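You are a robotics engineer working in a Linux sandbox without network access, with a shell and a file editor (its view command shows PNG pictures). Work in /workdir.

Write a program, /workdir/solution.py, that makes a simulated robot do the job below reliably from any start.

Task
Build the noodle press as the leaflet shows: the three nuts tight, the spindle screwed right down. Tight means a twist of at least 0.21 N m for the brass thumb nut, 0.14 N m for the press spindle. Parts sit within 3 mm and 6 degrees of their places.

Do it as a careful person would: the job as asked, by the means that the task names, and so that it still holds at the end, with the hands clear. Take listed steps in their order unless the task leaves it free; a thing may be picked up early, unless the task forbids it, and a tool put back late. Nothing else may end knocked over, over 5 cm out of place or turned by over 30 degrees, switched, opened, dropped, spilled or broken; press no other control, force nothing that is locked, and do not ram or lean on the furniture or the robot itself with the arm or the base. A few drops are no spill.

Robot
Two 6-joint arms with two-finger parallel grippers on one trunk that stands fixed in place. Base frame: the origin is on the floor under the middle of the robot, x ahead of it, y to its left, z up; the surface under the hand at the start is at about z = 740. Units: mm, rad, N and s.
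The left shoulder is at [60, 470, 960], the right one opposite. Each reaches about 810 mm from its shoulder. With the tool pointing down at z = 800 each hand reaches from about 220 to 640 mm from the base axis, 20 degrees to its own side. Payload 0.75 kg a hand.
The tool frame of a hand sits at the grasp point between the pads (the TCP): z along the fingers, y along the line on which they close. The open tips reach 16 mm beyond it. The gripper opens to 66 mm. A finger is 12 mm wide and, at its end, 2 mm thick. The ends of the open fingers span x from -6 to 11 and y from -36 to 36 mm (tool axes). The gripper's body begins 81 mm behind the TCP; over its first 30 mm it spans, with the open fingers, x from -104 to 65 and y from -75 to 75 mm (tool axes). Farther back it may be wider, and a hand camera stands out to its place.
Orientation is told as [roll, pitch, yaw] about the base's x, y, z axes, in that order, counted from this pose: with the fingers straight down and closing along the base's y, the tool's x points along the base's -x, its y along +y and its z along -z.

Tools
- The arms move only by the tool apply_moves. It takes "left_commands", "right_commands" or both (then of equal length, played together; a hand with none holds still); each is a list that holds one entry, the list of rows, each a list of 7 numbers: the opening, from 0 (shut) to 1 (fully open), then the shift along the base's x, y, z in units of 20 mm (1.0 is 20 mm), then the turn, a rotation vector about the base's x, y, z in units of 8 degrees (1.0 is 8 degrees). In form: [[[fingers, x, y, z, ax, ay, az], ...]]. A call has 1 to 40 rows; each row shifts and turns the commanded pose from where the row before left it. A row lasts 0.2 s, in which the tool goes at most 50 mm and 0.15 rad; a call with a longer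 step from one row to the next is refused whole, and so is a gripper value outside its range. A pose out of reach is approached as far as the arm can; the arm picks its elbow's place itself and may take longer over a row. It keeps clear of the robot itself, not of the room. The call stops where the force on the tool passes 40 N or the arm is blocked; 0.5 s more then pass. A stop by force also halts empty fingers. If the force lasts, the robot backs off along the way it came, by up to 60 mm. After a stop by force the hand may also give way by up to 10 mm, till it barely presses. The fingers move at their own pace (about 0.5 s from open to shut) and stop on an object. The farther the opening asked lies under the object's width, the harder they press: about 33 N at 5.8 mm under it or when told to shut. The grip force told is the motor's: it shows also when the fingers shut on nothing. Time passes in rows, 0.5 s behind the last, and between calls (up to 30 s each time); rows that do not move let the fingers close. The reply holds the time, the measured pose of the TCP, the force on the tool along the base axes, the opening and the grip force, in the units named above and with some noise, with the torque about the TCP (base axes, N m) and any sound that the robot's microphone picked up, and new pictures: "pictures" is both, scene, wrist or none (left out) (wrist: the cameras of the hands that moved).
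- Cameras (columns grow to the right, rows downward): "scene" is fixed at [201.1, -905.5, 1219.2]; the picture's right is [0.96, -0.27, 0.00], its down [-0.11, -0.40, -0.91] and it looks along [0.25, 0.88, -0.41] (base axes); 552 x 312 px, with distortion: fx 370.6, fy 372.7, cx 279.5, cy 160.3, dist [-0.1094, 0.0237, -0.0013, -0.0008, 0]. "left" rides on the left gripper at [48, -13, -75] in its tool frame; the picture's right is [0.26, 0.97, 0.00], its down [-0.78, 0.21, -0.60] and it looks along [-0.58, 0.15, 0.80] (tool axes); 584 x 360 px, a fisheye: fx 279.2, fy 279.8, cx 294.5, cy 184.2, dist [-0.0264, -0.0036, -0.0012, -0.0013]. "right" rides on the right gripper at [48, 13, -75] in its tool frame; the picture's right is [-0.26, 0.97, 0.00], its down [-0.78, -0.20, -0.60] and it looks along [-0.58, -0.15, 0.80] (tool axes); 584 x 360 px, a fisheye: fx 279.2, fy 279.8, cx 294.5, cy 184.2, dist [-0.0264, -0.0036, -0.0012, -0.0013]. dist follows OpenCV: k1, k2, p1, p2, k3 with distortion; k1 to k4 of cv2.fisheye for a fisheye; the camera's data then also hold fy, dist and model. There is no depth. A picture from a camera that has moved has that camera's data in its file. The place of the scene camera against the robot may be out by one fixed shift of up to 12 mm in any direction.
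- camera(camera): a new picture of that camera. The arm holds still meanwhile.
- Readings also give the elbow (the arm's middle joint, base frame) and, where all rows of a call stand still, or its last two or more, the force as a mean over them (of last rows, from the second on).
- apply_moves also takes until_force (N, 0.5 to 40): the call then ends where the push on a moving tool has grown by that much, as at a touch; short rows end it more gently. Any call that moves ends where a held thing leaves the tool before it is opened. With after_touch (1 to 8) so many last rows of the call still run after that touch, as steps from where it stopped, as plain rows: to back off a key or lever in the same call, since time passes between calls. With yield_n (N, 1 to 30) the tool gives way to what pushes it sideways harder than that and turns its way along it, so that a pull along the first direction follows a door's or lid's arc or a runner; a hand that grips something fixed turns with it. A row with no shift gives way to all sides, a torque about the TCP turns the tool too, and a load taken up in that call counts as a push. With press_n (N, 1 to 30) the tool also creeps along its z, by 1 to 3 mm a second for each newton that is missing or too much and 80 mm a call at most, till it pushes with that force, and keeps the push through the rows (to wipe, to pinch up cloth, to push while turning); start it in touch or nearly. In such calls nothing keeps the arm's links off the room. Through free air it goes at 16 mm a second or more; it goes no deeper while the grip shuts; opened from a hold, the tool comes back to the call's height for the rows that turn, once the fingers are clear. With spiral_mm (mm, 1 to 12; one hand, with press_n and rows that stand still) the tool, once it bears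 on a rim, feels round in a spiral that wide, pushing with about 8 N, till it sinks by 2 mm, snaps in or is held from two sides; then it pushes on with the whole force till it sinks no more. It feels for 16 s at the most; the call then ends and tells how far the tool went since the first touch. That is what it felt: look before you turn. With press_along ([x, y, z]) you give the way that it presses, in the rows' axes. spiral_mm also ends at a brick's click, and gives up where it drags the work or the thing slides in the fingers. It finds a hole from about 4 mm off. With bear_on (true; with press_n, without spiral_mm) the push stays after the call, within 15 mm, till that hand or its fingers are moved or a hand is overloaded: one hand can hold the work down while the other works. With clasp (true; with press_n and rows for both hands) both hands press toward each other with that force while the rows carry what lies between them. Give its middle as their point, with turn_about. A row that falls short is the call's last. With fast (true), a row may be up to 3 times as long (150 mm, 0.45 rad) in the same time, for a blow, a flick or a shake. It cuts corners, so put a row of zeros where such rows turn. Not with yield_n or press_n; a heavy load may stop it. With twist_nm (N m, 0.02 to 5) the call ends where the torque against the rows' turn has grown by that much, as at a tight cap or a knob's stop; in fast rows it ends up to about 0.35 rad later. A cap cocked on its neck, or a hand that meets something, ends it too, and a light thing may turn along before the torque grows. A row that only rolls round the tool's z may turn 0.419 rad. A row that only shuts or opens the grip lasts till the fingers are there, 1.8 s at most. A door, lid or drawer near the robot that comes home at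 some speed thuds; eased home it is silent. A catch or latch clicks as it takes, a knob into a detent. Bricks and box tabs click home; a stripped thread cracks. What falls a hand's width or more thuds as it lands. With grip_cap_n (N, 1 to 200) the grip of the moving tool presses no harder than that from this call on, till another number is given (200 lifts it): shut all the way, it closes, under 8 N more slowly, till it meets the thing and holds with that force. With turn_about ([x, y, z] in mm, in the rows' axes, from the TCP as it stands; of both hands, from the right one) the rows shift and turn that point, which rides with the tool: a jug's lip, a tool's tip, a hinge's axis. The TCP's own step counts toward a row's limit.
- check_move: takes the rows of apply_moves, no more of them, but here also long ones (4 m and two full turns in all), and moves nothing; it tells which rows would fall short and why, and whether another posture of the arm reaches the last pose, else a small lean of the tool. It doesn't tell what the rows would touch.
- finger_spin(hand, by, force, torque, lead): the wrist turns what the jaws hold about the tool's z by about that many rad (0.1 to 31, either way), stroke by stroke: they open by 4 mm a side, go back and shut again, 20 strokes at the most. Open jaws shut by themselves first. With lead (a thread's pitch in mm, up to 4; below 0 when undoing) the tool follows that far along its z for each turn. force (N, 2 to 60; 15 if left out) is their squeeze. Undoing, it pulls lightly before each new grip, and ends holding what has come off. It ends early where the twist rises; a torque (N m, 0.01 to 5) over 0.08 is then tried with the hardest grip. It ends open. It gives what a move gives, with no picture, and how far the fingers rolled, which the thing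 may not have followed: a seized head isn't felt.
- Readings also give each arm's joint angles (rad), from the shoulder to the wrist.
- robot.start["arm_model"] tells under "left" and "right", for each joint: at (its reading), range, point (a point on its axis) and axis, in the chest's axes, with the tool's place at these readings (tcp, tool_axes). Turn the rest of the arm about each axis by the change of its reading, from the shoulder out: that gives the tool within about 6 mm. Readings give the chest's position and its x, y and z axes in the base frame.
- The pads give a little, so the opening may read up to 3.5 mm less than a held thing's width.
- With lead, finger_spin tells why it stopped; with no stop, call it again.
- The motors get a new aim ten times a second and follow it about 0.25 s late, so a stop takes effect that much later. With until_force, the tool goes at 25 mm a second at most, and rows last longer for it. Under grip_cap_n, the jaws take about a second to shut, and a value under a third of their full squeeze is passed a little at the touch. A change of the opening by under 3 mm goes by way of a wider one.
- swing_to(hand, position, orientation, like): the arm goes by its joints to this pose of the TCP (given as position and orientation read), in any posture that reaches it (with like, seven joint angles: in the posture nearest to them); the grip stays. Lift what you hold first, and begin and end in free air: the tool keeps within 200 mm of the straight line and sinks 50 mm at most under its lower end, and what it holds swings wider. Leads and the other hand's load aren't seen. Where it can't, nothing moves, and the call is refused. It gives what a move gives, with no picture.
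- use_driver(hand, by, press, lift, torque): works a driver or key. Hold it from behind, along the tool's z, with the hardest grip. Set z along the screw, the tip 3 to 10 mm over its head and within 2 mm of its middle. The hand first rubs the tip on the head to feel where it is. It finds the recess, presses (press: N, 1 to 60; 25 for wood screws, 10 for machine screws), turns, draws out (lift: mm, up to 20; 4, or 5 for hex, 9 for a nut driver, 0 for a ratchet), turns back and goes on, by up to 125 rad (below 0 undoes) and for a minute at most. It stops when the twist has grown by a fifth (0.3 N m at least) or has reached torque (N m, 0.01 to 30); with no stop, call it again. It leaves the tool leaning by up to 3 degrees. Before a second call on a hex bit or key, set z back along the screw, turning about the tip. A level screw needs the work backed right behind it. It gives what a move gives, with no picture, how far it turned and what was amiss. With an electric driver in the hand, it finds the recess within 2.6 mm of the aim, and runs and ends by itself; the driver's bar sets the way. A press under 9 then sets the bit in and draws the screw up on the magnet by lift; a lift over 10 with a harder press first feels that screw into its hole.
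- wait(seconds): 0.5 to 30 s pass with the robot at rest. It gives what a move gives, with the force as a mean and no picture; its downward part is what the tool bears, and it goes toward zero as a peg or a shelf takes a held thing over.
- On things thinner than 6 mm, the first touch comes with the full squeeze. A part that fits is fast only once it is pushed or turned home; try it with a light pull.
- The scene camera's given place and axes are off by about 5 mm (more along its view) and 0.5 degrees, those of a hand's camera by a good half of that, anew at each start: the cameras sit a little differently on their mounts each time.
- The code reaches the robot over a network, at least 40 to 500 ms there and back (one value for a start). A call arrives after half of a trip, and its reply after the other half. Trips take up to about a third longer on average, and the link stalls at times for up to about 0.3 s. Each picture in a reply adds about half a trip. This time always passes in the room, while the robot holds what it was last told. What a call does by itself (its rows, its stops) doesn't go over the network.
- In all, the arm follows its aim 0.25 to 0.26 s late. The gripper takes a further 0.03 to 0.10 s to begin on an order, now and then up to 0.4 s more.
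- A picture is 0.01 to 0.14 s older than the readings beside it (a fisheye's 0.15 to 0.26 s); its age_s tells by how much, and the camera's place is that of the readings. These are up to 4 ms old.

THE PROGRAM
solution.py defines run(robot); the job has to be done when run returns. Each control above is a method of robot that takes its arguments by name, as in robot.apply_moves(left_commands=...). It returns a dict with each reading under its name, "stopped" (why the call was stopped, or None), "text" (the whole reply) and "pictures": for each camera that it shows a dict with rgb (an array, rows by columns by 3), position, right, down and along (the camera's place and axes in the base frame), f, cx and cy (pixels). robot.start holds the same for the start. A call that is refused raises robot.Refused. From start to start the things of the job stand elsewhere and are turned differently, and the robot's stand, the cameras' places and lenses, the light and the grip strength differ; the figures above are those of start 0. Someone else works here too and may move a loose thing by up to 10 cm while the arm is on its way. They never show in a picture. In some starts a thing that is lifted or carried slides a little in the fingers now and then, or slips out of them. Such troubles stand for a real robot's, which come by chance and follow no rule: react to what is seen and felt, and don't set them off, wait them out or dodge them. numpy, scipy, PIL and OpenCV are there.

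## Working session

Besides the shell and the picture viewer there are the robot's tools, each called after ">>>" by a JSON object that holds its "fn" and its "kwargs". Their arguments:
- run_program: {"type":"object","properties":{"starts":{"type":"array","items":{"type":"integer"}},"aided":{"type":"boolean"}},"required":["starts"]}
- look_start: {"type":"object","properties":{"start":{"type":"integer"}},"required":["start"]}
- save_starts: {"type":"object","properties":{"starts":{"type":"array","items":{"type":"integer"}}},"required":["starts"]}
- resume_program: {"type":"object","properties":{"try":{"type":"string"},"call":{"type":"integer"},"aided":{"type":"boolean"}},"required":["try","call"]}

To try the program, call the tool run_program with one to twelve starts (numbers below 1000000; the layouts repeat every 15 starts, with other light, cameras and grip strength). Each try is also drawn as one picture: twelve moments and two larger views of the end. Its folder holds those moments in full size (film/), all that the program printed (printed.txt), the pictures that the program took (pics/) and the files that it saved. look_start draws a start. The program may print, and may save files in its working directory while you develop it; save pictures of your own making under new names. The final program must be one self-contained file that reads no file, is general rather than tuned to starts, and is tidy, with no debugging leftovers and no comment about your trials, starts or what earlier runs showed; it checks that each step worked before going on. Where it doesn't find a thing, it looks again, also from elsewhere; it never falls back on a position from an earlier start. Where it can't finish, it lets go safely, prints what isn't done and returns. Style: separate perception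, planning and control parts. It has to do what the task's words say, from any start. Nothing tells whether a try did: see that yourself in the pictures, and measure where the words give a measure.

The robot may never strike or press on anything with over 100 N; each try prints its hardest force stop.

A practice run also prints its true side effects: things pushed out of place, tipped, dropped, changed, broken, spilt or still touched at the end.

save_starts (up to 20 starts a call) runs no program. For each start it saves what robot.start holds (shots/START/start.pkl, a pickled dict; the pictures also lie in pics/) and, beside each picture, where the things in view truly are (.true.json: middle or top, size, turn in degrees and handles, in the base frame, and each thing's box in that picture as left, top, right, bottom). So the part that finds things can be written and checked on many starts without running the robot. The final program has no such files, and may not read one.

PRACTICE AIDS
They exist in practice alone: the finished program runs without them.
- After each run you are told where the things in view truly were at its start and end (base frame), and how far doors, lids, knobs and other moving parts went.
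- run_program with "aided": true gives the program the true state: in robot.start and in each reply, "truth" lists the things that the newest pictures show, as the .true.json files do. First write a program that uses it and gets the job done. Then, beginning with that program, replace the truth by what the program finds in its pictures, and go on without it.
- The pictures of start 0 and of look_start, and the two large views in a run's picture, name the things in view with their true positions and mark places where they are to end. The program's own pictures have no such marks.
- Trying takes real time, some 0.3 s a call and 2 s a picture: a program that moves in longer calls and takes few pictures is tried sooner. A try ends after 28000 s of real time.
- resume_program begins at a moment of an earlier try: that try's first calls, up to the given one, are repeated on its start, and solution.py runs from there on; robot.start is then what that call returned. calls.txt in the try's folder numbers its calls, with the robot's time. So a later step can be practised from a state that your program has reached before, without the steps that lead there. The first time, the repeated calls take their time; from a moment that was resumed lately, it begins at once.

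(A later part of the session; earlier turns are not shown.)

```bash
cd /workdir; cat src/60_job.py
```

```text
# ======================================================================================
# The job
# ======================================================================================

# Places from which the left hand looks at the table, as x, y, z, lean and roll; the right hand's are their mirror images.
STATIONS = [(500, 560, 980, 0.1, 1.4), (420, 560, 980, -0.15, 2.0), (520, 400, 980, 0.35, 2.7), (430, 300, 1000, 0.0, 1.4),
            (290, 390, 1000, -0.15, 0.0), (560, 210, 990, 0.45, -2.7), (400, 10, 990, 0.45, -2.7), (390, 130, 1000, 0.0, -1.4),
            (270, 170, 1000, -0.15, 0.0)]
PARKED = (330, 420, 1030, 0.0, 0.0)
MOST_SETBACKS = 12

Thread = collections.namedtuple("Thread", "pitch home tcp width period lift torque")
THREADS = {NUT: Thread(1.25, 135.0, 19.5, 28.0, 0.1, 0.0, 0.33), SPINDLE: Thread(1.75, 122.7, 60.0, 20.5, np.pi, 25.0, 0.25)}


def station_pose(hand, x, y, z, lean, roll):
    return outward(hand, np.array([x, y * SIDE[hand], z], float), lean, roll * SIDE[hand])


class Job:
    def __init__(self, robot):
        self.arms = {hand: Arm(robot, hand) for hand in HANDS}
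        self.scene = self.planner = self.focus = None
        self.tight, self.surveys, self.drags = [], 0, 0

    # ---------------------------------------------------------------- getting about

    def rows_to(self, arm, tool):
        """Rows that take a hand to a pose by a clear way, once the other arm is out of it."""
        end = arm.calibration.joints(tool)
        if end is None:
            raise Setback("a pose lies out of reach")
        rows, arm.parked = [], False
        for q in route(self.scene, arm.calibration, arm.goal, end, max(arm.opening, arm.width), arm.load, arm.in_hand):
            rows += arm.rows_along(arm.path_through([q])) if abs(q - arm.goal).max() > 1e-6 else []
        return rows

    def park(self, arm):
        if not arm.parked:
            arm.go(self.rows_to(arm, station_pose(arm.hand, *PARKED)), hold=1)
            arm.parked = True

    def call_up(self, hand, opening):
        """Gives the table over to one arm, and opens its fingers."""
        self.park(self.arms[HANDS[hand == HANDS[0]]])
        arm = self.arms[hand]
        if abs(arm.opening - opening) > 0.5:
            arm.opening = opening
        return arm

    def withdraw(self, arm, opening, part):
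        """Lets go of a part and draws the fingers off it."""
        arm.set_opening(opening)
        arm.load = None
        arm.go(arm.rows_line(hover_over(arm.aim, part), pace=10), hold=2)

    # ---------------------------------------------------------------- looking

    def tour(self):
        """Views of the whole table from both hands, each time from slightly other places."""
        if self.scene:
            for arm in self.arms.values():
                self.park(arm)
        other = np.array([25 * math.sin(2.1 * self.surveys), 30 * math.sin(4 * self.surveys), 0, 0, 0])
        self.surveys += 1
        views = []
        for pair in zip(STATIONS, STATIONS[::-1]):
            rows = {}
            for arm, station in zip(self.arms.values(), pair):
                arm.opening, arm.parked = FULL_OPENING, False
                q = backward(arm.hand, station_pose(arm.hand, *(station + other)))
                rows[arm] = arm.rows_along(arm.path_through([q])) + [arm.row()]
            if play(rows):
                raise Setback("the arms were stopped while looking round")
            views += [arm.look() for arm in rows]
        return views

    def glance(self, point):
        """A few views of one place from the nearest hand."""
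        arm = self.call_up(nearest_hand(point), FULL_OPENING)

        def remoteness(station):
            camera = station_pose(arm.hand, *station) @ arm.calibration.mount()
            return length(point - camera[:3, 3]) / max(0.05, unit(point - camera[:3, 3]) @ camera[:3, 2]) ** 3

        views = []
        for station in sorted(sorted(STATIONS, key=remoteness)[:4], key=lambda station: station[4]):
            arm.go(self.rows_to(arm, station_pose(arm.hand, *station)), hold=1)
            views.append(arm.look())
        return views

    def survey(self):
        if self.scene is None:
            self.scene = Scene(self.tour())
            self.planner = Planner(self.scene, {hand: arm.calibration for hand, arm in self.arms.items()})
        else:
            self.scene.review(self.tour())

    def find_foot_in(self, view):
        if self.scene.track_foot([view]) < FAINTLY_SEEN:
            raise Setback("the press foot is not where it was")

    # ---------------------------------------------------------------- taking and putting

    def take(self, arm, carry):
        part, grip = carry.part, carry.grip
        part.T, self.focus = carry.take.T, carry.part.middle
        arm.settle(self.rows_to(arm, hover_over(part.T @ grip.tool, part)), rounds=1)
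        for _ in range(3):
            before = part.middle
            if self.scene.track_part([arm.look()], part) < FAINTLY_SEEN:
                raise Setback("the %s is not where it was" % part.kind.name)
            arm.settle(arm.rows_line(hover_over(part.T @ grip.tool, part)), tolerance=1.2, rounds=2)
            if length(part.middle - before) < 5:
                break
        arm.go(arm.rows_line(shifted(part.T @ grip.tool, -Z), pace=8), hold=3)
        if length(arm.miss[3:5]) > 2.5 or arm.miss[5] > 2.5:
            arm.settle(tolerance=1.5, rounds=2)
        if not arm.close_on(grip.width):
            self.withdraw(arm, carry.take.opening, part)
            raise Setback("the fingers missed the %s" % part.kind.name)
        arm.load, arm.in_hand = part, inverse(grip.tool)

    def rows_lift(self, arm):
        """Rows that lift the load straight up, off any peg or rod."""
        T = arm.aim @ arm.in_hand
        on_press = length((T - self.scene.foot.T)[:2, 3]) < FOOT_RADIUS - 10
        return arm.rows_line(shifted(arm.aim, Z * max(36.0, on_press * (TABLE_Z + ROD_TOP + 14 - T[2, 3]))), pace=12)

    def sight_load(self, arm):
        """Looks at the load, and measures how it sits in the fingers."""
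        view, part = arm.look(), arm.load
        part.T = view.tool @ arm.in_hand
        if self.scene.track_held(view, part, arm.in_hand) > FAINTLY_SEEN:
            arm.in_hand = inverse(view.tool) @ part.T
        else:
            part.T = view.tool @ arm.in_hand
        return view

    def set_down(self, arm, spot, width):
        """Sets the load on the ground in the pose given."""
        part = arm.load
        arm.settle(self.rows_lift(arm) + self.rows_to(arm, shifted(spot, Z * 24) @ inverse(arm.in_hand)), rounds=1)
        self.focus = spot[:3, 3]
        self.sight_load(arm)
        tool = squared_up(part.T, spot, 0) @ inverse(arm.in_hand)
        arm.settle(arm.rows_line(shifted(tool, Z * 12)), tolerance=1.5, rounds=2)
        arm.go(arm.rows_line(shifted(tool, -Z * 3), pace=4), hold=3)
        part.T = tool @ arm.in_hand
        self.withdraw(arm, width + 2 * RELEASE_GAP + 4, part)
        if self.scene.track_part([arm.look()], part) < FAINTLY_SEEN:
            raise Setback("the %s did not stay where it was set down" % part.kind.name)

    def over_seat(self, arm, step, key, height):
        """The tool pose that holds the load over its seat, with its underside at that height above the table."""
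        T = squared_up(arm.aim @ arm.in_hand, self.planner.seat_pose(step, key), seat_spokes(step))
        return T @ pose(p=Z * (height - step.rest)) @ inverse(arm.in_hand)

    def sight_seat(self, arm, step, key):
        """Looks at the load and its seat; returns the twist that would bring the one into the other."""
        view = self.sight_load(arm)
        self.find_foot_in(view)
        for guide in self.scene.mounted(step.guide):
            self.scene.track([view], guide, IN_ITS_SEAT, 2.0)
        return twist_between(arm.load.T, squared_up(arm.load.T, self.planner.seat_pose(step, key), seat_spokes(step)))

    def line_up(self, arm, step, key, height, near):
        """Brings the load over its seat till the picture shows it that near."""
        for _ in range(4):
            gap = self.sight_seat(arm, step, key)
            if length(gap[3:5]) < near and length(gap[:3]) < near / 70:
                return
            arm.settle(arm.rows_line(self.over_seat(arm, step, key, height)), tolerance=1.0, rounds=2)

    def enter(self, arm, step, key):
        """Gets the load's first millimetres into its seat."""
        depth = min(14.0, step.entry - step.rest + 5)
        for attempt in range(6):
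            self.line_up(arm, step, key, step.entry + LOOKING_GAP, 2.5)
            aside = circle(4)[attempt % 4] * 1.1 * (attempt > 1)
            arm.settle(arm.rows_line(shifted(self.over_seat(arm, step, key, step.entry + 4), aside), pace=6), tolerance=0.5, rounds=4)
            rows = arm.rows_line(shifted(arm.aim, -Z * (4 + depth)), pace=3)
            for _ in range(2):
                arm.go(rows, hold=2)
                gap = self.sight_seat(arm, step, key)
                if length(gap[3:5]) < 2.6 and -gap[5] < max(1.5, step.entry - step.rest - 3.5):
                    return
                rows = arm.rows_wiggle()
            arm.settle(arm.rows_line(shifted(arm.aim, Z * (depth + LOOKING_GAP)), pace=6), rounds=1)
        raise Setback("the %s does not go into its place" % step.kind.name)

    def mount(self, arm, step, put, width):
        """Puts the load into its seat."""
        part, key = arm.load, put.seat
        above = max(step.entry, ROD_TOP) + LOOKING_GAP
        arm.settle(self.rows_lift(arm) + self.rows_to(arm, shifted(put.T, Z * (above - step.rest)) @ inverse(arm.in_hand)), rounds=1)
        self.focus = self.scene.foot.middle
        if step.entry < ROD_TOP:
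            self.line_up(arm, step, key, above, 5.0)
            arm.settle(arm.rows_line(self.over_seat(arm, step, key, step.entry + LOOKING_GAP)), rounds=1)
        self.enter(arm, step, key)
        rows = arm.rows_along(arm.path_to(self.over_seat(arm, step, key, step.rest + (put.drop or -3)), 9))
        for _ in range(3):
            arm.go(rows, hold=2)
            if arm.miss[5] < 6:
                break
            rows = arm.rows_wiggle()
        part.T = arm.tool @ arm.in_hand
        self.withdraw(arm, width + 2 * RELEASE_GAP, part)
        self.check_seat(arm, part, step, key)

    def check_seat(self, arm, part, step, key):
        view, released = arm.look(), part.T
        part.T = squared_up(released, self.planner.seat_pose(step, key), seat_spokes(step))
        self.find_foot_in(view)
        seat = squared_up(released, self.planner.seat_pose(step, key), seat_spokes(step))
        score = self.scene.track_seated(view, part, seat, max(0, released[2, 3] - seat[2, 3]))
        gap = twist_between(seat, part.T)
        if score < FAINTLY_SEEN or length(gap[3:5]) > 2.8 or abs(gap[5]) > 3.0 or length(gap[:2]) > 0.09:
            raise Setback("the %s does not sit in its place" % part.kind.name)
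        part.T = shifted(seat, gap[3:] * [1, 1, 0] * (step.entry < ROD_TOP))
        self.scene.loose.remove(part)
        self.scene.foot.riders.append(part)

    def carry_out(self, carry):
        arm = self.call_up(carry.hand, carry.take.opening)
        self.take(arm, carry)
        if carry.step is SET_DOWN:
            self.set_down(arm, carry.put.T, carry.grip.width)
        else:
            self.mount(arm, carry.step, carry.put, carry.grip.width)

    # ---------------------------------------------------------------- drawing the foot nearer

    def draw_foot(self, drag):
        arm, foot, rod = self.call_up(drag.hand, 40.0), self.scene.foot, RODS[drag.rod]
        self.focus, self.drags = foot.middle, self.drags + 1
        rise = Z * (TABLE_Z + ROD_TOP + 36 - drag.tool[2, 3])
        expected = (foot.T @ rod)[:3, 3]
        arm.settle(self.rows_to(arm, shifted(drag.tool, rise)), rounds=1)
        self.find_foot_in(arm.look())
        pin = (foot.T @ rod)[:3, 3]
        tool = shifted(drag.tool, (pin - expected) * [1, 1, 0])
        arm.settle(arm.rows_line(shifted(tool, rise)), tolerance=1.5, rounds=2)
        arm.go(arm.rows_line(tool), hold=2)
        arm.set_opening(0)
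        held, lag = arm.width > 3, np.zeros(3)
        for share in (0.4, 0.75, 1, 1) if held else ():
            arm.go(arm.rows_line(shifted(tool, share * drag.shift + lag), pace=7), hold=2)
            lag = np.clip(-arm.miss[3:], -24, 24) * [1, 1, 0]
        moved = (arm.tool - tool)[:3, 3] * [1, 1, 0]
        arm.go(arm.rows_line(shifted(tool, moved)) + arm.rows_dither())
        arm.set_opening(40.0)
        arm.go(arm.rows_line(shifted(arm.aim, rise)), hold=2)
        turn = trailed(foot.T[:2, 3], pin[:2], moved[None, :2])[1][0]
        if self.scene.follow_foot(arm.look(), rod, pin + moved, turn) < FAINTLY_SEEN or not held:
            raise Setback("the press foot did not follow the hand")

    # ---------------------------------------------------------------- screwing

    def sight_screw(self, arm, part):
        """Looks at a nut or the spindle; returns how far it still is above its home."""
        view, foot, home = arm.look(), self.scene.foot, THREADS[part.kind].home
        self.find_foot_in(view)
        local = inverse(foot.T) @ part.T
        lowest = foot.T @ shifted(local, Z * (home - local[2, 3]))
        if self.scene.track_screw(view, part, lowest) < FAINTLY_SEEN:
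            raise Setback("the %s is not on its thread" % part.kind.name)
        return (inverse(foot.T) @ part.T)[2, 3] - home

    def screw(self, part):
        """Turns a nut or the spindle home, stroke by stroke, and tightens it."""
        thread = THREADS[part.kind]
        hand, tool = self.planner.turning_pose(part, thread)
        arm = self.call_up(hand, thread.width + 14)
        self.focus = self.scene.foot.middle
        arm.settle(self.rows_to(arm, hover_over(tool, part)), rounds=1)
        for _ in range(4):
            left = self.sight_screw(arm, part)
            tool = self.planner.turning_pose(part, thread, [hand])[1]
            arm.settle(arm.rows_along(arm.path_through([arm.calibration.joints(hover_over(tool, part))])), tolerance=0.8)
            arm.go(arm.rows_line(tool, pace=8), hold=2)
            tight = self.turn_home(arm, thread, left)
            self.withdraw(arm, thread.width + 14, part)
            if self.sight_screw(arm, part) < 1.5 and tight:
                self.tight.append(part)
                return
        raise Setback("the %s does not go home" % part.kind.name)

    def turn_home(self, arm, thread, left):
        """Strokes till the twist rises and then, in a fresh grip, rises again; tells whether it did."""
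        met = False
        while left > -3 and arm.close_on(thread.width):
            first = arm.roll
            stroke = first + ROLL_LIMIT - 0.1
            free = min(stroke, max(0.0, left - 1.5) / thread.pitch * TURN) * (not met)
            rows = arm.rows_roll(free) if free else []
            rows += arm.rows_roll(stroke - free, 0.06 if met else 0.16) if free < stroke else []
            stopped = play({arm: rows}, twist_nm=thread.torque * (1 if met else 0.6))
            if stopped and "torque" not in stopped:
                raise Setback("the %s arm was %s" % (arm.hand, stopped))
            if stopped and met:
                return True
            met, sink = bool(stopped), (first - arm.roll) / TURN * thread.pitch
            left -= sink
            arm.set_opening(thread.width + 11)
            back = (ROLL_LIMIT - 0.1 - arm.roll) // thread.period * thread.period
            rows = arm.rows_line(shifted(arm.aim, Z * thread.lift), pace=10) if thread.lift and back else []
            rows += arm.rows_roll(-back)
            arm.go(rows + arm.rows_line(shifted(arm.aim, -Z * (thread.lift * (back > 0) + sink * (left > 0))), pace=10), hold=1)
        return False

    # ---------------------------------------------------------------- the order of things

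    def next_step(self):
        """Does the next piece of the job; returns False once nothing is left."""
        scene, planner = self.scene, self.planner
        for step in STEPS:
            seats = planner.open_seats(step)
            slack = [part for part in scene.mounted(step.kind) if step.kind in THREADS and part not in self.tight]
            if seats or slack:
                break
        else:
            return False
        if scene.missing and self.surveys < 3 or seats and not any(part.kind is step.kind for part in scene.loose):
            self.focus = None
            raise Setback("not found: " + ", ".join(kind.name for kind in scene.missing))
        drag = next_drag(planner, np.inf if self.drags else 720.0)
        carry = clearing_carry(planner, drag) if drag else planner.next_carry(step) if seats else None
        if carry:
            self.carry_out(carry)
        elif drag:
            self.draw_foot(drag)
        else:
            self.screw(slack[0])
        return True

    def free_hand(self, arm):
        """Empties a hand after a setback and lifts it clear."""
        part = arm.load
        if part and arm.width > 1.0:
            part.T = arm.tool @ arm.in_hand
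            width = arm.width
            self.set_down(arm, self.planner.spot_for_load(arm.hand, part, Grip(inverse(arm.in_hand), width, 0)), width)
        elif not arm.parked:
            if part:
                self.scene.loose.remove(part)
                arm.load, self.focus = None, arm.tool[:3, 3] * [1, 1, 0] + Z * BOARD_Z
            arm.set_opening(max(arm.opening, arm.width + 10))
            lifted = raised(arm.calibration, arm.goal, 40)
            arm.go(arm.rows_along(arm.path_through([arm.goal if lifted is None else lifted])))

    def recover(self):
        """Empties the hands and looks anew, first at the place of the trouble, then everywhere."""
        if self.scene:
            for arm in self.arms.values():
                self.free_hand(arm)
            focus, self.focus = self.focus, None
            if focus is not None:
                self.scene.review(self.glance(focus), focus, 190.0)
                if not self.scene.missing:
                    return
        self.survey()

    def undone(self):
        mounted = self.scene.foot.riders if self.scene else []
        left = [kind.name for kind in PARTS for _ in range(kind.count - sum(part.kind is kind for part in mounted))]
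        return ["place a " + name for name in left] + ["tighten a " + p.kind.name for p in mounted if p.kind in THREADS and p not in self.tight]

    def run(self):
        for _ in range(MOST_SETBACKS):
            try:
                self.recover()
                while self.next_step():
                    pass
                break
            except Setback as setback:
                print("Setback:", setback)
        self.finish()

    def finish(self):
        for arm in self.arms.values():
            try:
                if self.scene:
                    self.free_hand(arm) if self.undone() else None
                    self.park(arm)
            except Setback as setback:
                print("Could not clear the %s hand: %s" % (arm.hand, setback))
        print("Not done: " + "; ".join(self.undone()) if self.undone() else "The noodle press is built.")


def run(robot):
    Job(robot).run()
```

```bash
cd /workdir; cat src/30_view.py src/31_sweep.py src/34_parts.py
```

```text
# ======================================================================================
# Perception: pictures, and fitting shapes to their edges
# ======================================================================================

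def sampled(image, pixels, border=cv2.BORDER_CONSTANT):
    """The image's values at an array of (column, row) pairs."""
    flat = np.asarray(pixels, np.float32).reshape(-1, 2)
    padded = np.resize(flat, (len(flat) // 1024 + 1, 1024, 2)) if len(flat) > 1024 else np.resize(flat, (1, len(flat) + 1, 2))
    values = cv2.remap(image, padded, None, cv2.INTER_LINEAR, borderMode=border)
    return values.reshape(-1, *image.shape[2:])[:len(flat)].reshape(np.shape(pixels)[:-1] + image.shape[2:])


def blurred(image, sigma):
    return cv2.GaussianBlur(image, (0, 0), sigma)


def ramp(values, zero, one):
    return np.clip((values - zero) / (one - zero), 0, 1)


class View:
    """A picture from a hand's camera. Its twist is the part of its pose that the calibration does not explain."""

    SPREAD = np.array([0.003, 0.003, 0.003, 0.9, 0.9, 0.9])

    def __init__(self, picture, calibration, q, width):
        self.rgb = np.asarray(picture["rgb"])
        self.focus, self.centre = np.array([picture["f"], picture["fy"]]), np.array([picture["cx"], picture["cy"]])
        self.distortion = np.array(picture["dist"])
        self.calibration, self.width = calibration, width
        self.q = sharpened(calibration.hand, q, camera_pose(picture) @ inverse(calibration.told_mount))
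        self.twist = np.zeros(6)
        self.place()

    def place(self):
        self.pose = nudged(self.calibration.tool(self.q) @ self.calibration.mount(), self.twist)
        self.eye = self.pose[:3, 3]

    @property
    def tool(self):
        return self.pose @ inverse(self.calibration.mount())

    def project(self, points, camera=None):
        camera = self.pose if camera is None else camera
        local = (points - camera[:3, 3]) @ camera[:3, :3]
        radius = np.hypot(local[..., 0], local[..., 1]) + 1e-9
        angle = np.arctan2(radius, local[..., 2])
        square, k = np.minimum(angle, 1.4) ** 2, self.distortion
        bent = angle * (1 + square * (k[0] + square * (k[1] + square * (k[2] + square * k[3]))))
        return local[..., :2] * (bent / radius)[..., None] * self.focus + self.centre

    def slopes(self, points, camera=None):
        """The points' pixels, and how these move per mm along each axis."""
        pixels = self.project(points + np.vstack([np.zeros(3), np.eye(3) * 0.01])[:, None], camera)
        return pixels[0], np.moveaxis(pixels[1:] - pixels[0], 0, -1) / 0.01

    def clear(self):
        """255 where the picture shows the room, 0 on the fingers and beyond the lens's circle."""
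        rows, columns = self.rgb.shape[:2]
        mask = np.zeros((rows, columns), np.uint8)
        cv2.circle(mask, (columns // 2, rows // 2), int(0.485 * columns), 255, -1)
        for piece in FINGER_PIECES:
            for corners in on_fingers(piece, self.width):
                points = np.linspace(corners[:, None], corners[None], 7).reshape(-1, 3)
                cv2.fillConvexPoly(mask, cv2.convexHull(self.project(points, self.calibration.mount()).astype(np.int32)), 0)
        return cv2.erode(mask, np.ones((5, 5), np.uint8), borderValue=0)

    def shows(self, pixels):
        return sampled(self.clear, pixels) == 255

    def white(self):
        """The brightness of well-lit ground."""
        return max(40.0, float(np.percentile(self.rgb[..., 1][self.clear > 0], 80)))

    def smooth(self):
        return blurred(self.rgb.astype(np.float32), 0.6)

    def grain(self):
        """The edges in the picture: their direction as a doubled angle, at a length that saturates with contrast."""
        image = blurred(np.sqrt(self.rgb.astype(np.float32) / self.white + 0.04), 0.9)
        gx, gy = (cv2.Sobel(image, -1, *order) / 8 for order in ((1, 0), (0, 1)))
        xx, yy, xy = (gx * gx).sum(2), (gy * gy).sum(2), (gx * gy).sum(2)
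        field = np.stack([xx - yy, 2 * xy], -1) / (xx + yy + 0.022 ** 2)[..., None]
        return field * (self.clear > 0)[..., None]

    def unhidden(self, points, blockers):
        """Which of the points are in the picture, with none of the blockers before them."""
        seen = self.shows(self.project(points))
        rays = unit(points - self.eye)
        for blocker in blockers:
            offset = blocker.middle - self.eye
            near = seen & (offset @ offset - (rays @ offset) ** 2 < blocker.kind.reach ** 2)
            if near.any():
                seen[near] = ~blocker.hides(points[near], self.eye)
        return seen

    def edges(self, thing, blockers=(), spacing=5.0):
        """Points on the edges of a thing and its snug riders that the picture should show, with their tangents."""
        points, tangents = [], []
        for part in [thing] + [rider for rider in thing.riders if rider.kind in SNUG_PARTS]:
            p, t = part.kind.edges(carried(inverse(part.T), self.eye), spacing / self.focus[0] * (2.5 if part.kind is BOARD else 1))
            points.append(carried(part.T, p))
            tangents.append(t @ part.T[:3, :3].T)
        points, tangents = np.vstack(points), np.vstack(tangents)
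        seen = self.unhidden(points, {*thing.group, *blockers})
        return points[seen], tangents[seen]


def edge_normals(slopes, tangents):
    along = unit(np.einsum("nij,nj->ni", slopes, tangents))
    return np.stack([-along[:, 1], along[:, 0]], 1)


def profiles(image, pixels, normals, offsets):
    """The image across each edge point, averaged a little along the edge."""
    line = pixels[:, None] + normals[:, None] * offsets[:, None]
    along = (normals[:, ::-1] * [1, -1])[:, None]
    return sampled(image, np.stack([line - 1.2 * along, line, line + 1.2 * along]), cv2.BORDER_REPLICATE).mean(0)


def nearest_edges(image, pixels, normals, sigma, faint):
    """How far along its normal each point lies from the likeliest edge near it, and how clear that edge is."""
    offsets = span(max(2, 2.5 * sigma) + 1, 0.5)
    values = profiles(image, pixels, normals, offsets)
    slope = length(values[:, 2:] - values[:, :-2])
    before, here, after = slope[:, :-2], slope[:, 1:-1], slope[:, 2:]
    merit = ((here >= after) & (here > before)) * here / (here + 4 * faint) * np.exp(-0.5 * (offsets[2:-2] / sigma) ** 2)
    best = np.arange(len(pixels)), merit.argmax(1)
    fraction = (before[best] - after[best]) / np.minimum(before[best] - 2 * here[best] + after[best], -1e-6)
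    clarity = (merit[best] > 0) * here[best] ** 2 / (here[best] ** 2 + (2 * faint) ** 2)
    return offsets[2:-2][best[1]] + np.clip(fraction / 4, -0.5, 0.5), clarity


def edge_gaps(view, thing, pixels, normals, sigma):
    return nearest_edges(view.smooth, pixels, normals, sigma, 0.02 * view.white)


def adjust(views, things, sigmas, blockers=(), cameras=True, calibrations=(), gaps=edge_gaps):
    """Moves the things, and if wished the cameras and calibrations, till the edges in the views agree with them.

    Each sigma gives one round, in which edges are sought about that many pixels off. Returns the share of each
    thing's edge points that met an edge, and their number.
    """
    blocks, size = {}, 0
    for owner in [*things, *(views if cameras else ()), *calibrations]:
        blocks[owner] = np.arange(size, size + (15 if owner in calibrations else 6))
        size += len(blocks[owner])
    levers = {view: view.calibration.camera_slopes(view.q) for view in views if view.calibration in blocks}
    for count, sigma in enumerate(sigmas):
        if count % 3 == 0:
            edges = {(view, thing): (*view.edges(thing, blockers), inverse(thing.T)) for view in views for thing in things}
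        H, b = np.zeros((size, size)), np.zeros(size)
        met = {thing: np.zeros(2) for thing in things}
        for (view, thing), (points, tangents, back) in edges.items():
            if len(points) < 4:
                continue
            moved = thing.T @ back
            points = carried(moved, points)
            pixels, slopes = view.slopes(points)
            normals = edge_normals(slopes, tangents @ moved[:3, :3].T)
            gap, clarity = gaps(view, thing, pixels, normals, sigma)
            met[thing] += (clarity * np.exp(-0.5 * (gap / 1.2) ** 2)).sum(), len(points)
            weight = clarity / (1 + (gap / (0.6 * sigma)) ** 2) / (0.4 + 0.2 * sigma) ** 2
            pull = np.einsum("ni,nij->nj", normals, slopes)
            columns = {thing: np.hstack([np.cross(points - thing.T[:3, 3], pull), pull])}
            if cameras:
                columns[view] = -np.hstack([np.cross(points - view.eye, pull), pull])
            if view in levers:
                columns[view.calibration] = columns[view] @ levers[view]
            A, index = np.hstack(list(columns.values())), np.concatenate([blocks[owner] for owner in columns])
            H[np.ix_(index, index)] += A.T @ (A * weight[:, None])
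            b[index] += A.T @ (weight * gap)
        for owner, index in blocks.items():
            if owner in things:
                firmness, off = owner.firmness, twist_between(owner.expected, owner.T)
            elif owner in calibrations:
                firmness, off = np.diag(1 / owner.spread), owner.values - owner.expected
            else:
                firmness, off = np.diag(1 / (View.SPREAD * max(1.0, sigma / 3))), owner.twist
            H[np.ix_(index, index)] += firmness.T @ firmness
            b[index] -= firmness.T @ firmness @ off
        step = np.linalg.solve(H, b)
        for thing in things:
            thing.move_to(nudged(thing.T, step[blocks[thing]]))
        for calibration in calibrations:
            calibration.values = calibration.values + step[blocks[calibration]]
        for view in views if cameras else ():
            view.twist = view.twist + step[blocks[view]]
            view.place()
    return {thing: (hits / (total + 8), total) for thing, (hits, total) in met.items()}


def calibrate_mount(views):
    """Finds how a camera sits on its hand from the outline of the open fingers."""
    view, calibration = views[0], views[0].calibration
    brightest = blurred(np.sort([v.rgb for v in views], 0)[-2].astype(np.float32), 0.6)
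    points, tangents = [], []
    for first, second, start, end, count in FINGER_EDGES:
        for a, b in on_fingers(np.array([FINGER_CORNERS[first], FINGER_CORNERS[second]]), view.width):
            points.append(a + np.linspace(start, end, count)[:, None] * (b - a))
            tangents.append(np.tile(unit(b - a), (count, 1)))
    points, tangents = np.vstack(points), np.vstack(tangents)
    fits, firmness = [], calibration.spread[9:] ** -2
    for shift in [np.zeros(3), *grid(*[(-3.5, 3.5)] * 3)]:
        twist = np.r_[0, 0, 0, shift]
        for sigma in (10, 8, 6, 4, 3, 2, 1.5, 1, 1):
            mount = nudged(calibration.told_mount, twist)
            pixels, slopes = view.slopes(points, mount)
            normals = edge_normals(slopes, tangents)
            gap, clarity = nearest_edges(brightest, pixels, normals, sigma, 8.0)
            weight = clarity / (1 + (gap / sigma) ** 2) / 0.5 ** 2
            pull = np.einsum("ni,nij->nj", normals, slopes)
            A = -np.hstack([np.cross(points - mount[:3, 3], pull), pull])
            twist = twist + np.linalg.solve(A.T @ (A * weight[:, None]) + np.diag(firmness), A.T @ (weight * gap) - firmness * twist)
        fits.append((np.mean(clarity * np.exp(-gap ** 2)), twist))
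    quality, twist = max(fits, key=lambda fit: fit[0])
    calibration.values[9:] = calibration.expected[9:] = twist
    calibration.spread[9:] = np.repeat([0.001, 0.15], 3)
    return quality


def sweep(views, thing, shifts, blockers=(), spacing=6.0):
    """How well the views' edges agree with the thing at each shift from its pose, from 0 to 1."""
    total, count = np.zeros(len(shifts)), 20
    for view in views:
        points, tangents = view.edges(thing, blockers, spacing)
        if len(points) > 3:
            pixels, slopes = view.slopes(points)
            nx, ny = edge_normals(slopes, tangents).T
            field = sampled(view.grain, pixels + (shifts @ slopes.reshape(-1, 3).T).reshape(len(shifts), -1, 2))
            total += field.reshape(len(shifts), -1) @ np.stack([nx * nx - ny * ny, 2 * nx * ny], 1).ravel()
            count += len(points)
    return total / count


def move_to_best(views, thing, poses, shifts, blockers=(), spacing=6.0, doubt=0.0):
    """Moves the thing to whichever of the poses, each tried at all shifts, fits best; doubt is taken off the scores."""
    scores = []
    for T in poses:
        thing.move_to(T)
        scores.append(sweep(views, thing, shifts, blockers, spacing))
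    which, shift = np.unravel_index(np.argmax(np.array(scores) - doubt), (len(poses), len(shifts)))
    thing.move_to(shifted(poses[which], shifts[shift]))


# ======================================================================================
# Perception: finding the loose parts
# ======================================================================================

FREE = np.array([0.15, 0.15, 0.15, 5.0, 5.0, 4.0])
ASKEW = np.array([0.04, 0.04, 0.04, 2.0, 2.0, 1.0])
CLEARLY_SEEN = 0.36


class Relief:
    """The views' edges laid over each other at each height, in which a shape is sought at all places at once."""

    RISE, MARGIN = 10 / 3, 45

    def __init__(self, views, plan, boards):
        self.views, self.plan, self.layers = views, plan, {}
        self.board_rims = on_boards(boards, plan.at(0), 5) & ~on_boards(boards, plan.at(0), -4)

    def layer(self, level):
        if level not in self.layers:
            points, total, weights = self.plan.at(TABLE_Z + level * self.RISE), 0.0, 0.0
            for view in self.views:
                pixels = view.project(points)
                along_x, along_y = np.gradient(pixels @ [1, 1j])
                weight = view.shows(pixels) * np.minimum(1, 300 / length(points - view.eye)) ** 4
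                total = total + sampled(view.grain, pixels) @ [1, -1j] * np.exp(2j * np.angle(along_x + 1j * along_y)) * weight
                weights = weights + weight
            field = np.pad(total / (weights + 0.1) * np.where(self.board_rims & (level < 5), 0.3, 1), self.MARGIN)
            self.layers[level] = field.real.astype(np.float32), field.imag.astype(np.float32)
        return self.layers[level]

    def match(self, kind, T):
        """For each place, how well the edges agree with the outline from above of a kind posed about the origin."""
        above = carried(inverse(T), Z * 1e5)
        points, tangents = kind.edges(above, (2.5 + kind.reach / 9) / length(above))
        seen = ~kind.hides(points, above)
        points, turns = carried(T, points[seen]), -(unit(tangents[seen] @ T[:2, :3].T) @ [1, 1j]) ** 2
        cells = np.round((points - Z * TABLE_Z) / [self.plan.cell, self.plan.cell, self.RISE]).astype(int) + [self.MARGIN, self.MARGIN, 0]
        rows, columns = self.plan.xy.shape[:2]
        total = np.zeros((rows, columns), np.float32)
        for (i, j, level), turn in zip(cells, turns):
            for field, weight in zip(self.layer(level), (turn.real, turn.imag)):
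                cv2.scaleAdd(field[i:i + rows, j:j + columns], weight, total, total)
        return total / (len(points) + 2)


def resting(kind, R):
    """The pose of a turned kind with its middle over the origin and its lowest point at height 0."""
    return pose(R, np.r_[-(R @ kind.middle)[:2], -(kind.hull @ R[2]).min() - 0.1])


def attitudes(kind, tilt):
    """The ways in which a kind can face at a tilt given in degrees."""
    step, sine = 9.0 / kind.reach, abs(math.sin(math.radians(tilt)))
    period = np.pi if kind.either_way and tilt == 90 else TURN
    yaws = np.linspace(0, period, int(period * min(1, 1.5 * sine) / step) + 1, endpoint=False)
    spins = np.arange(0, TURN / kind.spokes, step) if kind.spokes and sine < 0.9 else [0.0]
    return [resting(kind, rot_z(yaw) @ rot_y(math.radians(tilt)) @ rot_z(spin)) for yaw in yaws for spin in spins]


def likely_poses(relief, kind, tilts, boards, known):
    """The poses at which a kind matches best, apart from each other and from the known things."""
    plan = relief.plan
    poses = [shifted(T, Z * ground) for tilt in tilts for T in attitudes(kind, tilt) for ground in (TABLE_Z, BOARD_Z)[:1 + (tilt in kind.rests)]]
    raised = on_boards(boards, plan.at(0), 8)
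    for foot in (thing for thing in known if thing.kind is FOOT):
        raised |= length(plan.xy - foot.T[:2, 3]) < FOOT_RADIUS
    barred = {False: on_boards(boards, plan.at(0), -kind.reach - 5), True: ~raised}
    best, which = np.zeros(plan.xy.shape[:2]), np.zeros(plan.xy.shape[:2], int)
    for index, T in enumerate(poses):
        score = relief.match(kind, T) * ~barred[carried(T, kind.hull)[:, 2].min() > TABLE_Z + 5]
        which[score > best] = index
        best = np.maximum(best, score)
    for thing in known:
        for piece in thing.kind.pieces if thing.kind in (*PARTS, LEAFLET) and thing.kind is not DISH else ():
            cells = (carried(thing.T, piece)[:, :2] - plan.xy[0, 0]) / plan.cell
            cv2.fillConvexPoly(best, cv2.convexHull(cells[:, ::-1].round().astype(np.int32)), 0)
    for _ in range(2 * kind.count + 3):
        spot = plan.peak(best)
        if best.max() > 0.1:
            yield shifted(poses[which.flat[best.argmax()]], (*spot, 0))
        best[length(plan.xy - spot) < 14] = 0


def closest_views(views, point, count):
    showing = [view for view in views if view.shows(view.project(point))]
    return sorted(showing, key=lambda view: length(point - view.eye))[:count]


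def colour_share(views, thing, blockers):
    """How much of what should show of the thing has its colour."""
    points, values = thing.skin[::3], [np.zeros(5)]
    for view in views:
        pixels = view.project(points[view.unhidden(points, {thing, *blockers})])
        values.append(likeness(sampled(view.smooth, pixels), view, thing.kind.colour))
    return float(np.concatenate(values).mean())


def seat(thing, boards):
    """Puts a thing that stands level exactly on its ground; else leaves it as it was seen."""
    kind, axis = thing.kind, thing.T[:3, 2]
    if kind.either_way and axis[2] < 0:
        thing.T = thing.T @ pose(rot_y(np.pi), 2 * kind.middle)
    bottom = thing.T[2, 3]
    ground = min((TABLE_Z, BOARD_Z), key=lambda z: abs(z - bottom))
    backed = on_boards(boards, thing.middle, 4 if ground == BOARD_Z else -4) == (ground == BOARD_Z)
    if backed and abs(bottom - ground) < 4 and tilt_of(thing.T) < 0.02 + 2.0 / kind.reach:
        middle, R = thing.middle, swing(thing.T[:3, 2], Z) @ thing.T[:3, :3]
        thing.T = pose(R, (*middle[:2], ground))
        thing.expect(FLAT)
    else:
        thing.expect(ASKEW)


def evidence(views, thing, blockers):
    """How surely the views show the thing where it is thought to be, from 0 to 1."""
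    edges = sweep(views, thing, np.zeros((1, 3)), blockers)[0]
    return edges * ramp(colour_share(views, thing, blockers), 0.0, 0.3)


def sighting(views, kind, T, boards, known):
    """A thing fitted from a rough pose, and the evidence for it."""
    thing = Thing(kind, T, FREE)
    near = closest_views(views, thing.middle, 7)
    adjust(near, [thing], (3, 2.5, 2, 1.5, 1.2, 1), known, cameras=False)
    seat(thing, boards)
    adjust(near, [thing], (1.5, 1), known, cameras=False)
    sunk = ground_under(boards, thing.skin) - thing.skin[:, 2]
    return evidence(near, thing, known) * ramp(sunk.max(), 12, 4), thing


def ground_under(boards, points):
    return np.where(on_boards(boards, points, -3), BOARD_Z, TABLE_Z)


def overlap(a, b):
    """Whether two things would lie in each other."""
    if length(a.middle - b.middle) > a.kind.reach + b.kind.reach or b.kind.colour == "wood":
        return False
    return any((cKDTree(p.skin).query(q.skin, distance_upper_bound=3.0)[0] < 3.0).mean() > 0.15 for p, q in ((a, b), (b, a)))


def find_parts(views, wanted, plan, boards, known):
    """Finds as many as it can of the wanted kinds, first as they usually rest, then at any tilt."""
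    relief, found, wanted = Relief(views, plan, boards), [], list(wanted)
    candidates = []
    for askew, least in ((False, 0.6), (True, CLEARLY_SEEN)):
        for kind in dict.fromkeys(wanted):
            odd = (9, 18) if kind.spokes else range(15, 90 if kind.either_way else 180, 15)
            for tilts in [odd] if askew else [[tilt] for tilt in kind.rests]:
                poses = likely_poses(relief, kind, tilts, boards, known + found)
                candidates += [sighting(views, kind, T, boards, known + found) for T in poses]
        for score, thing in sorted(candidates, key=lambda candidate: -candidate[0]):
            if score > least and thing.kind in wanted and not any(overlap(thing, other) for other in known + found):
                wanted.remove(thing.kind)
                found.append(thing)
    return found
```

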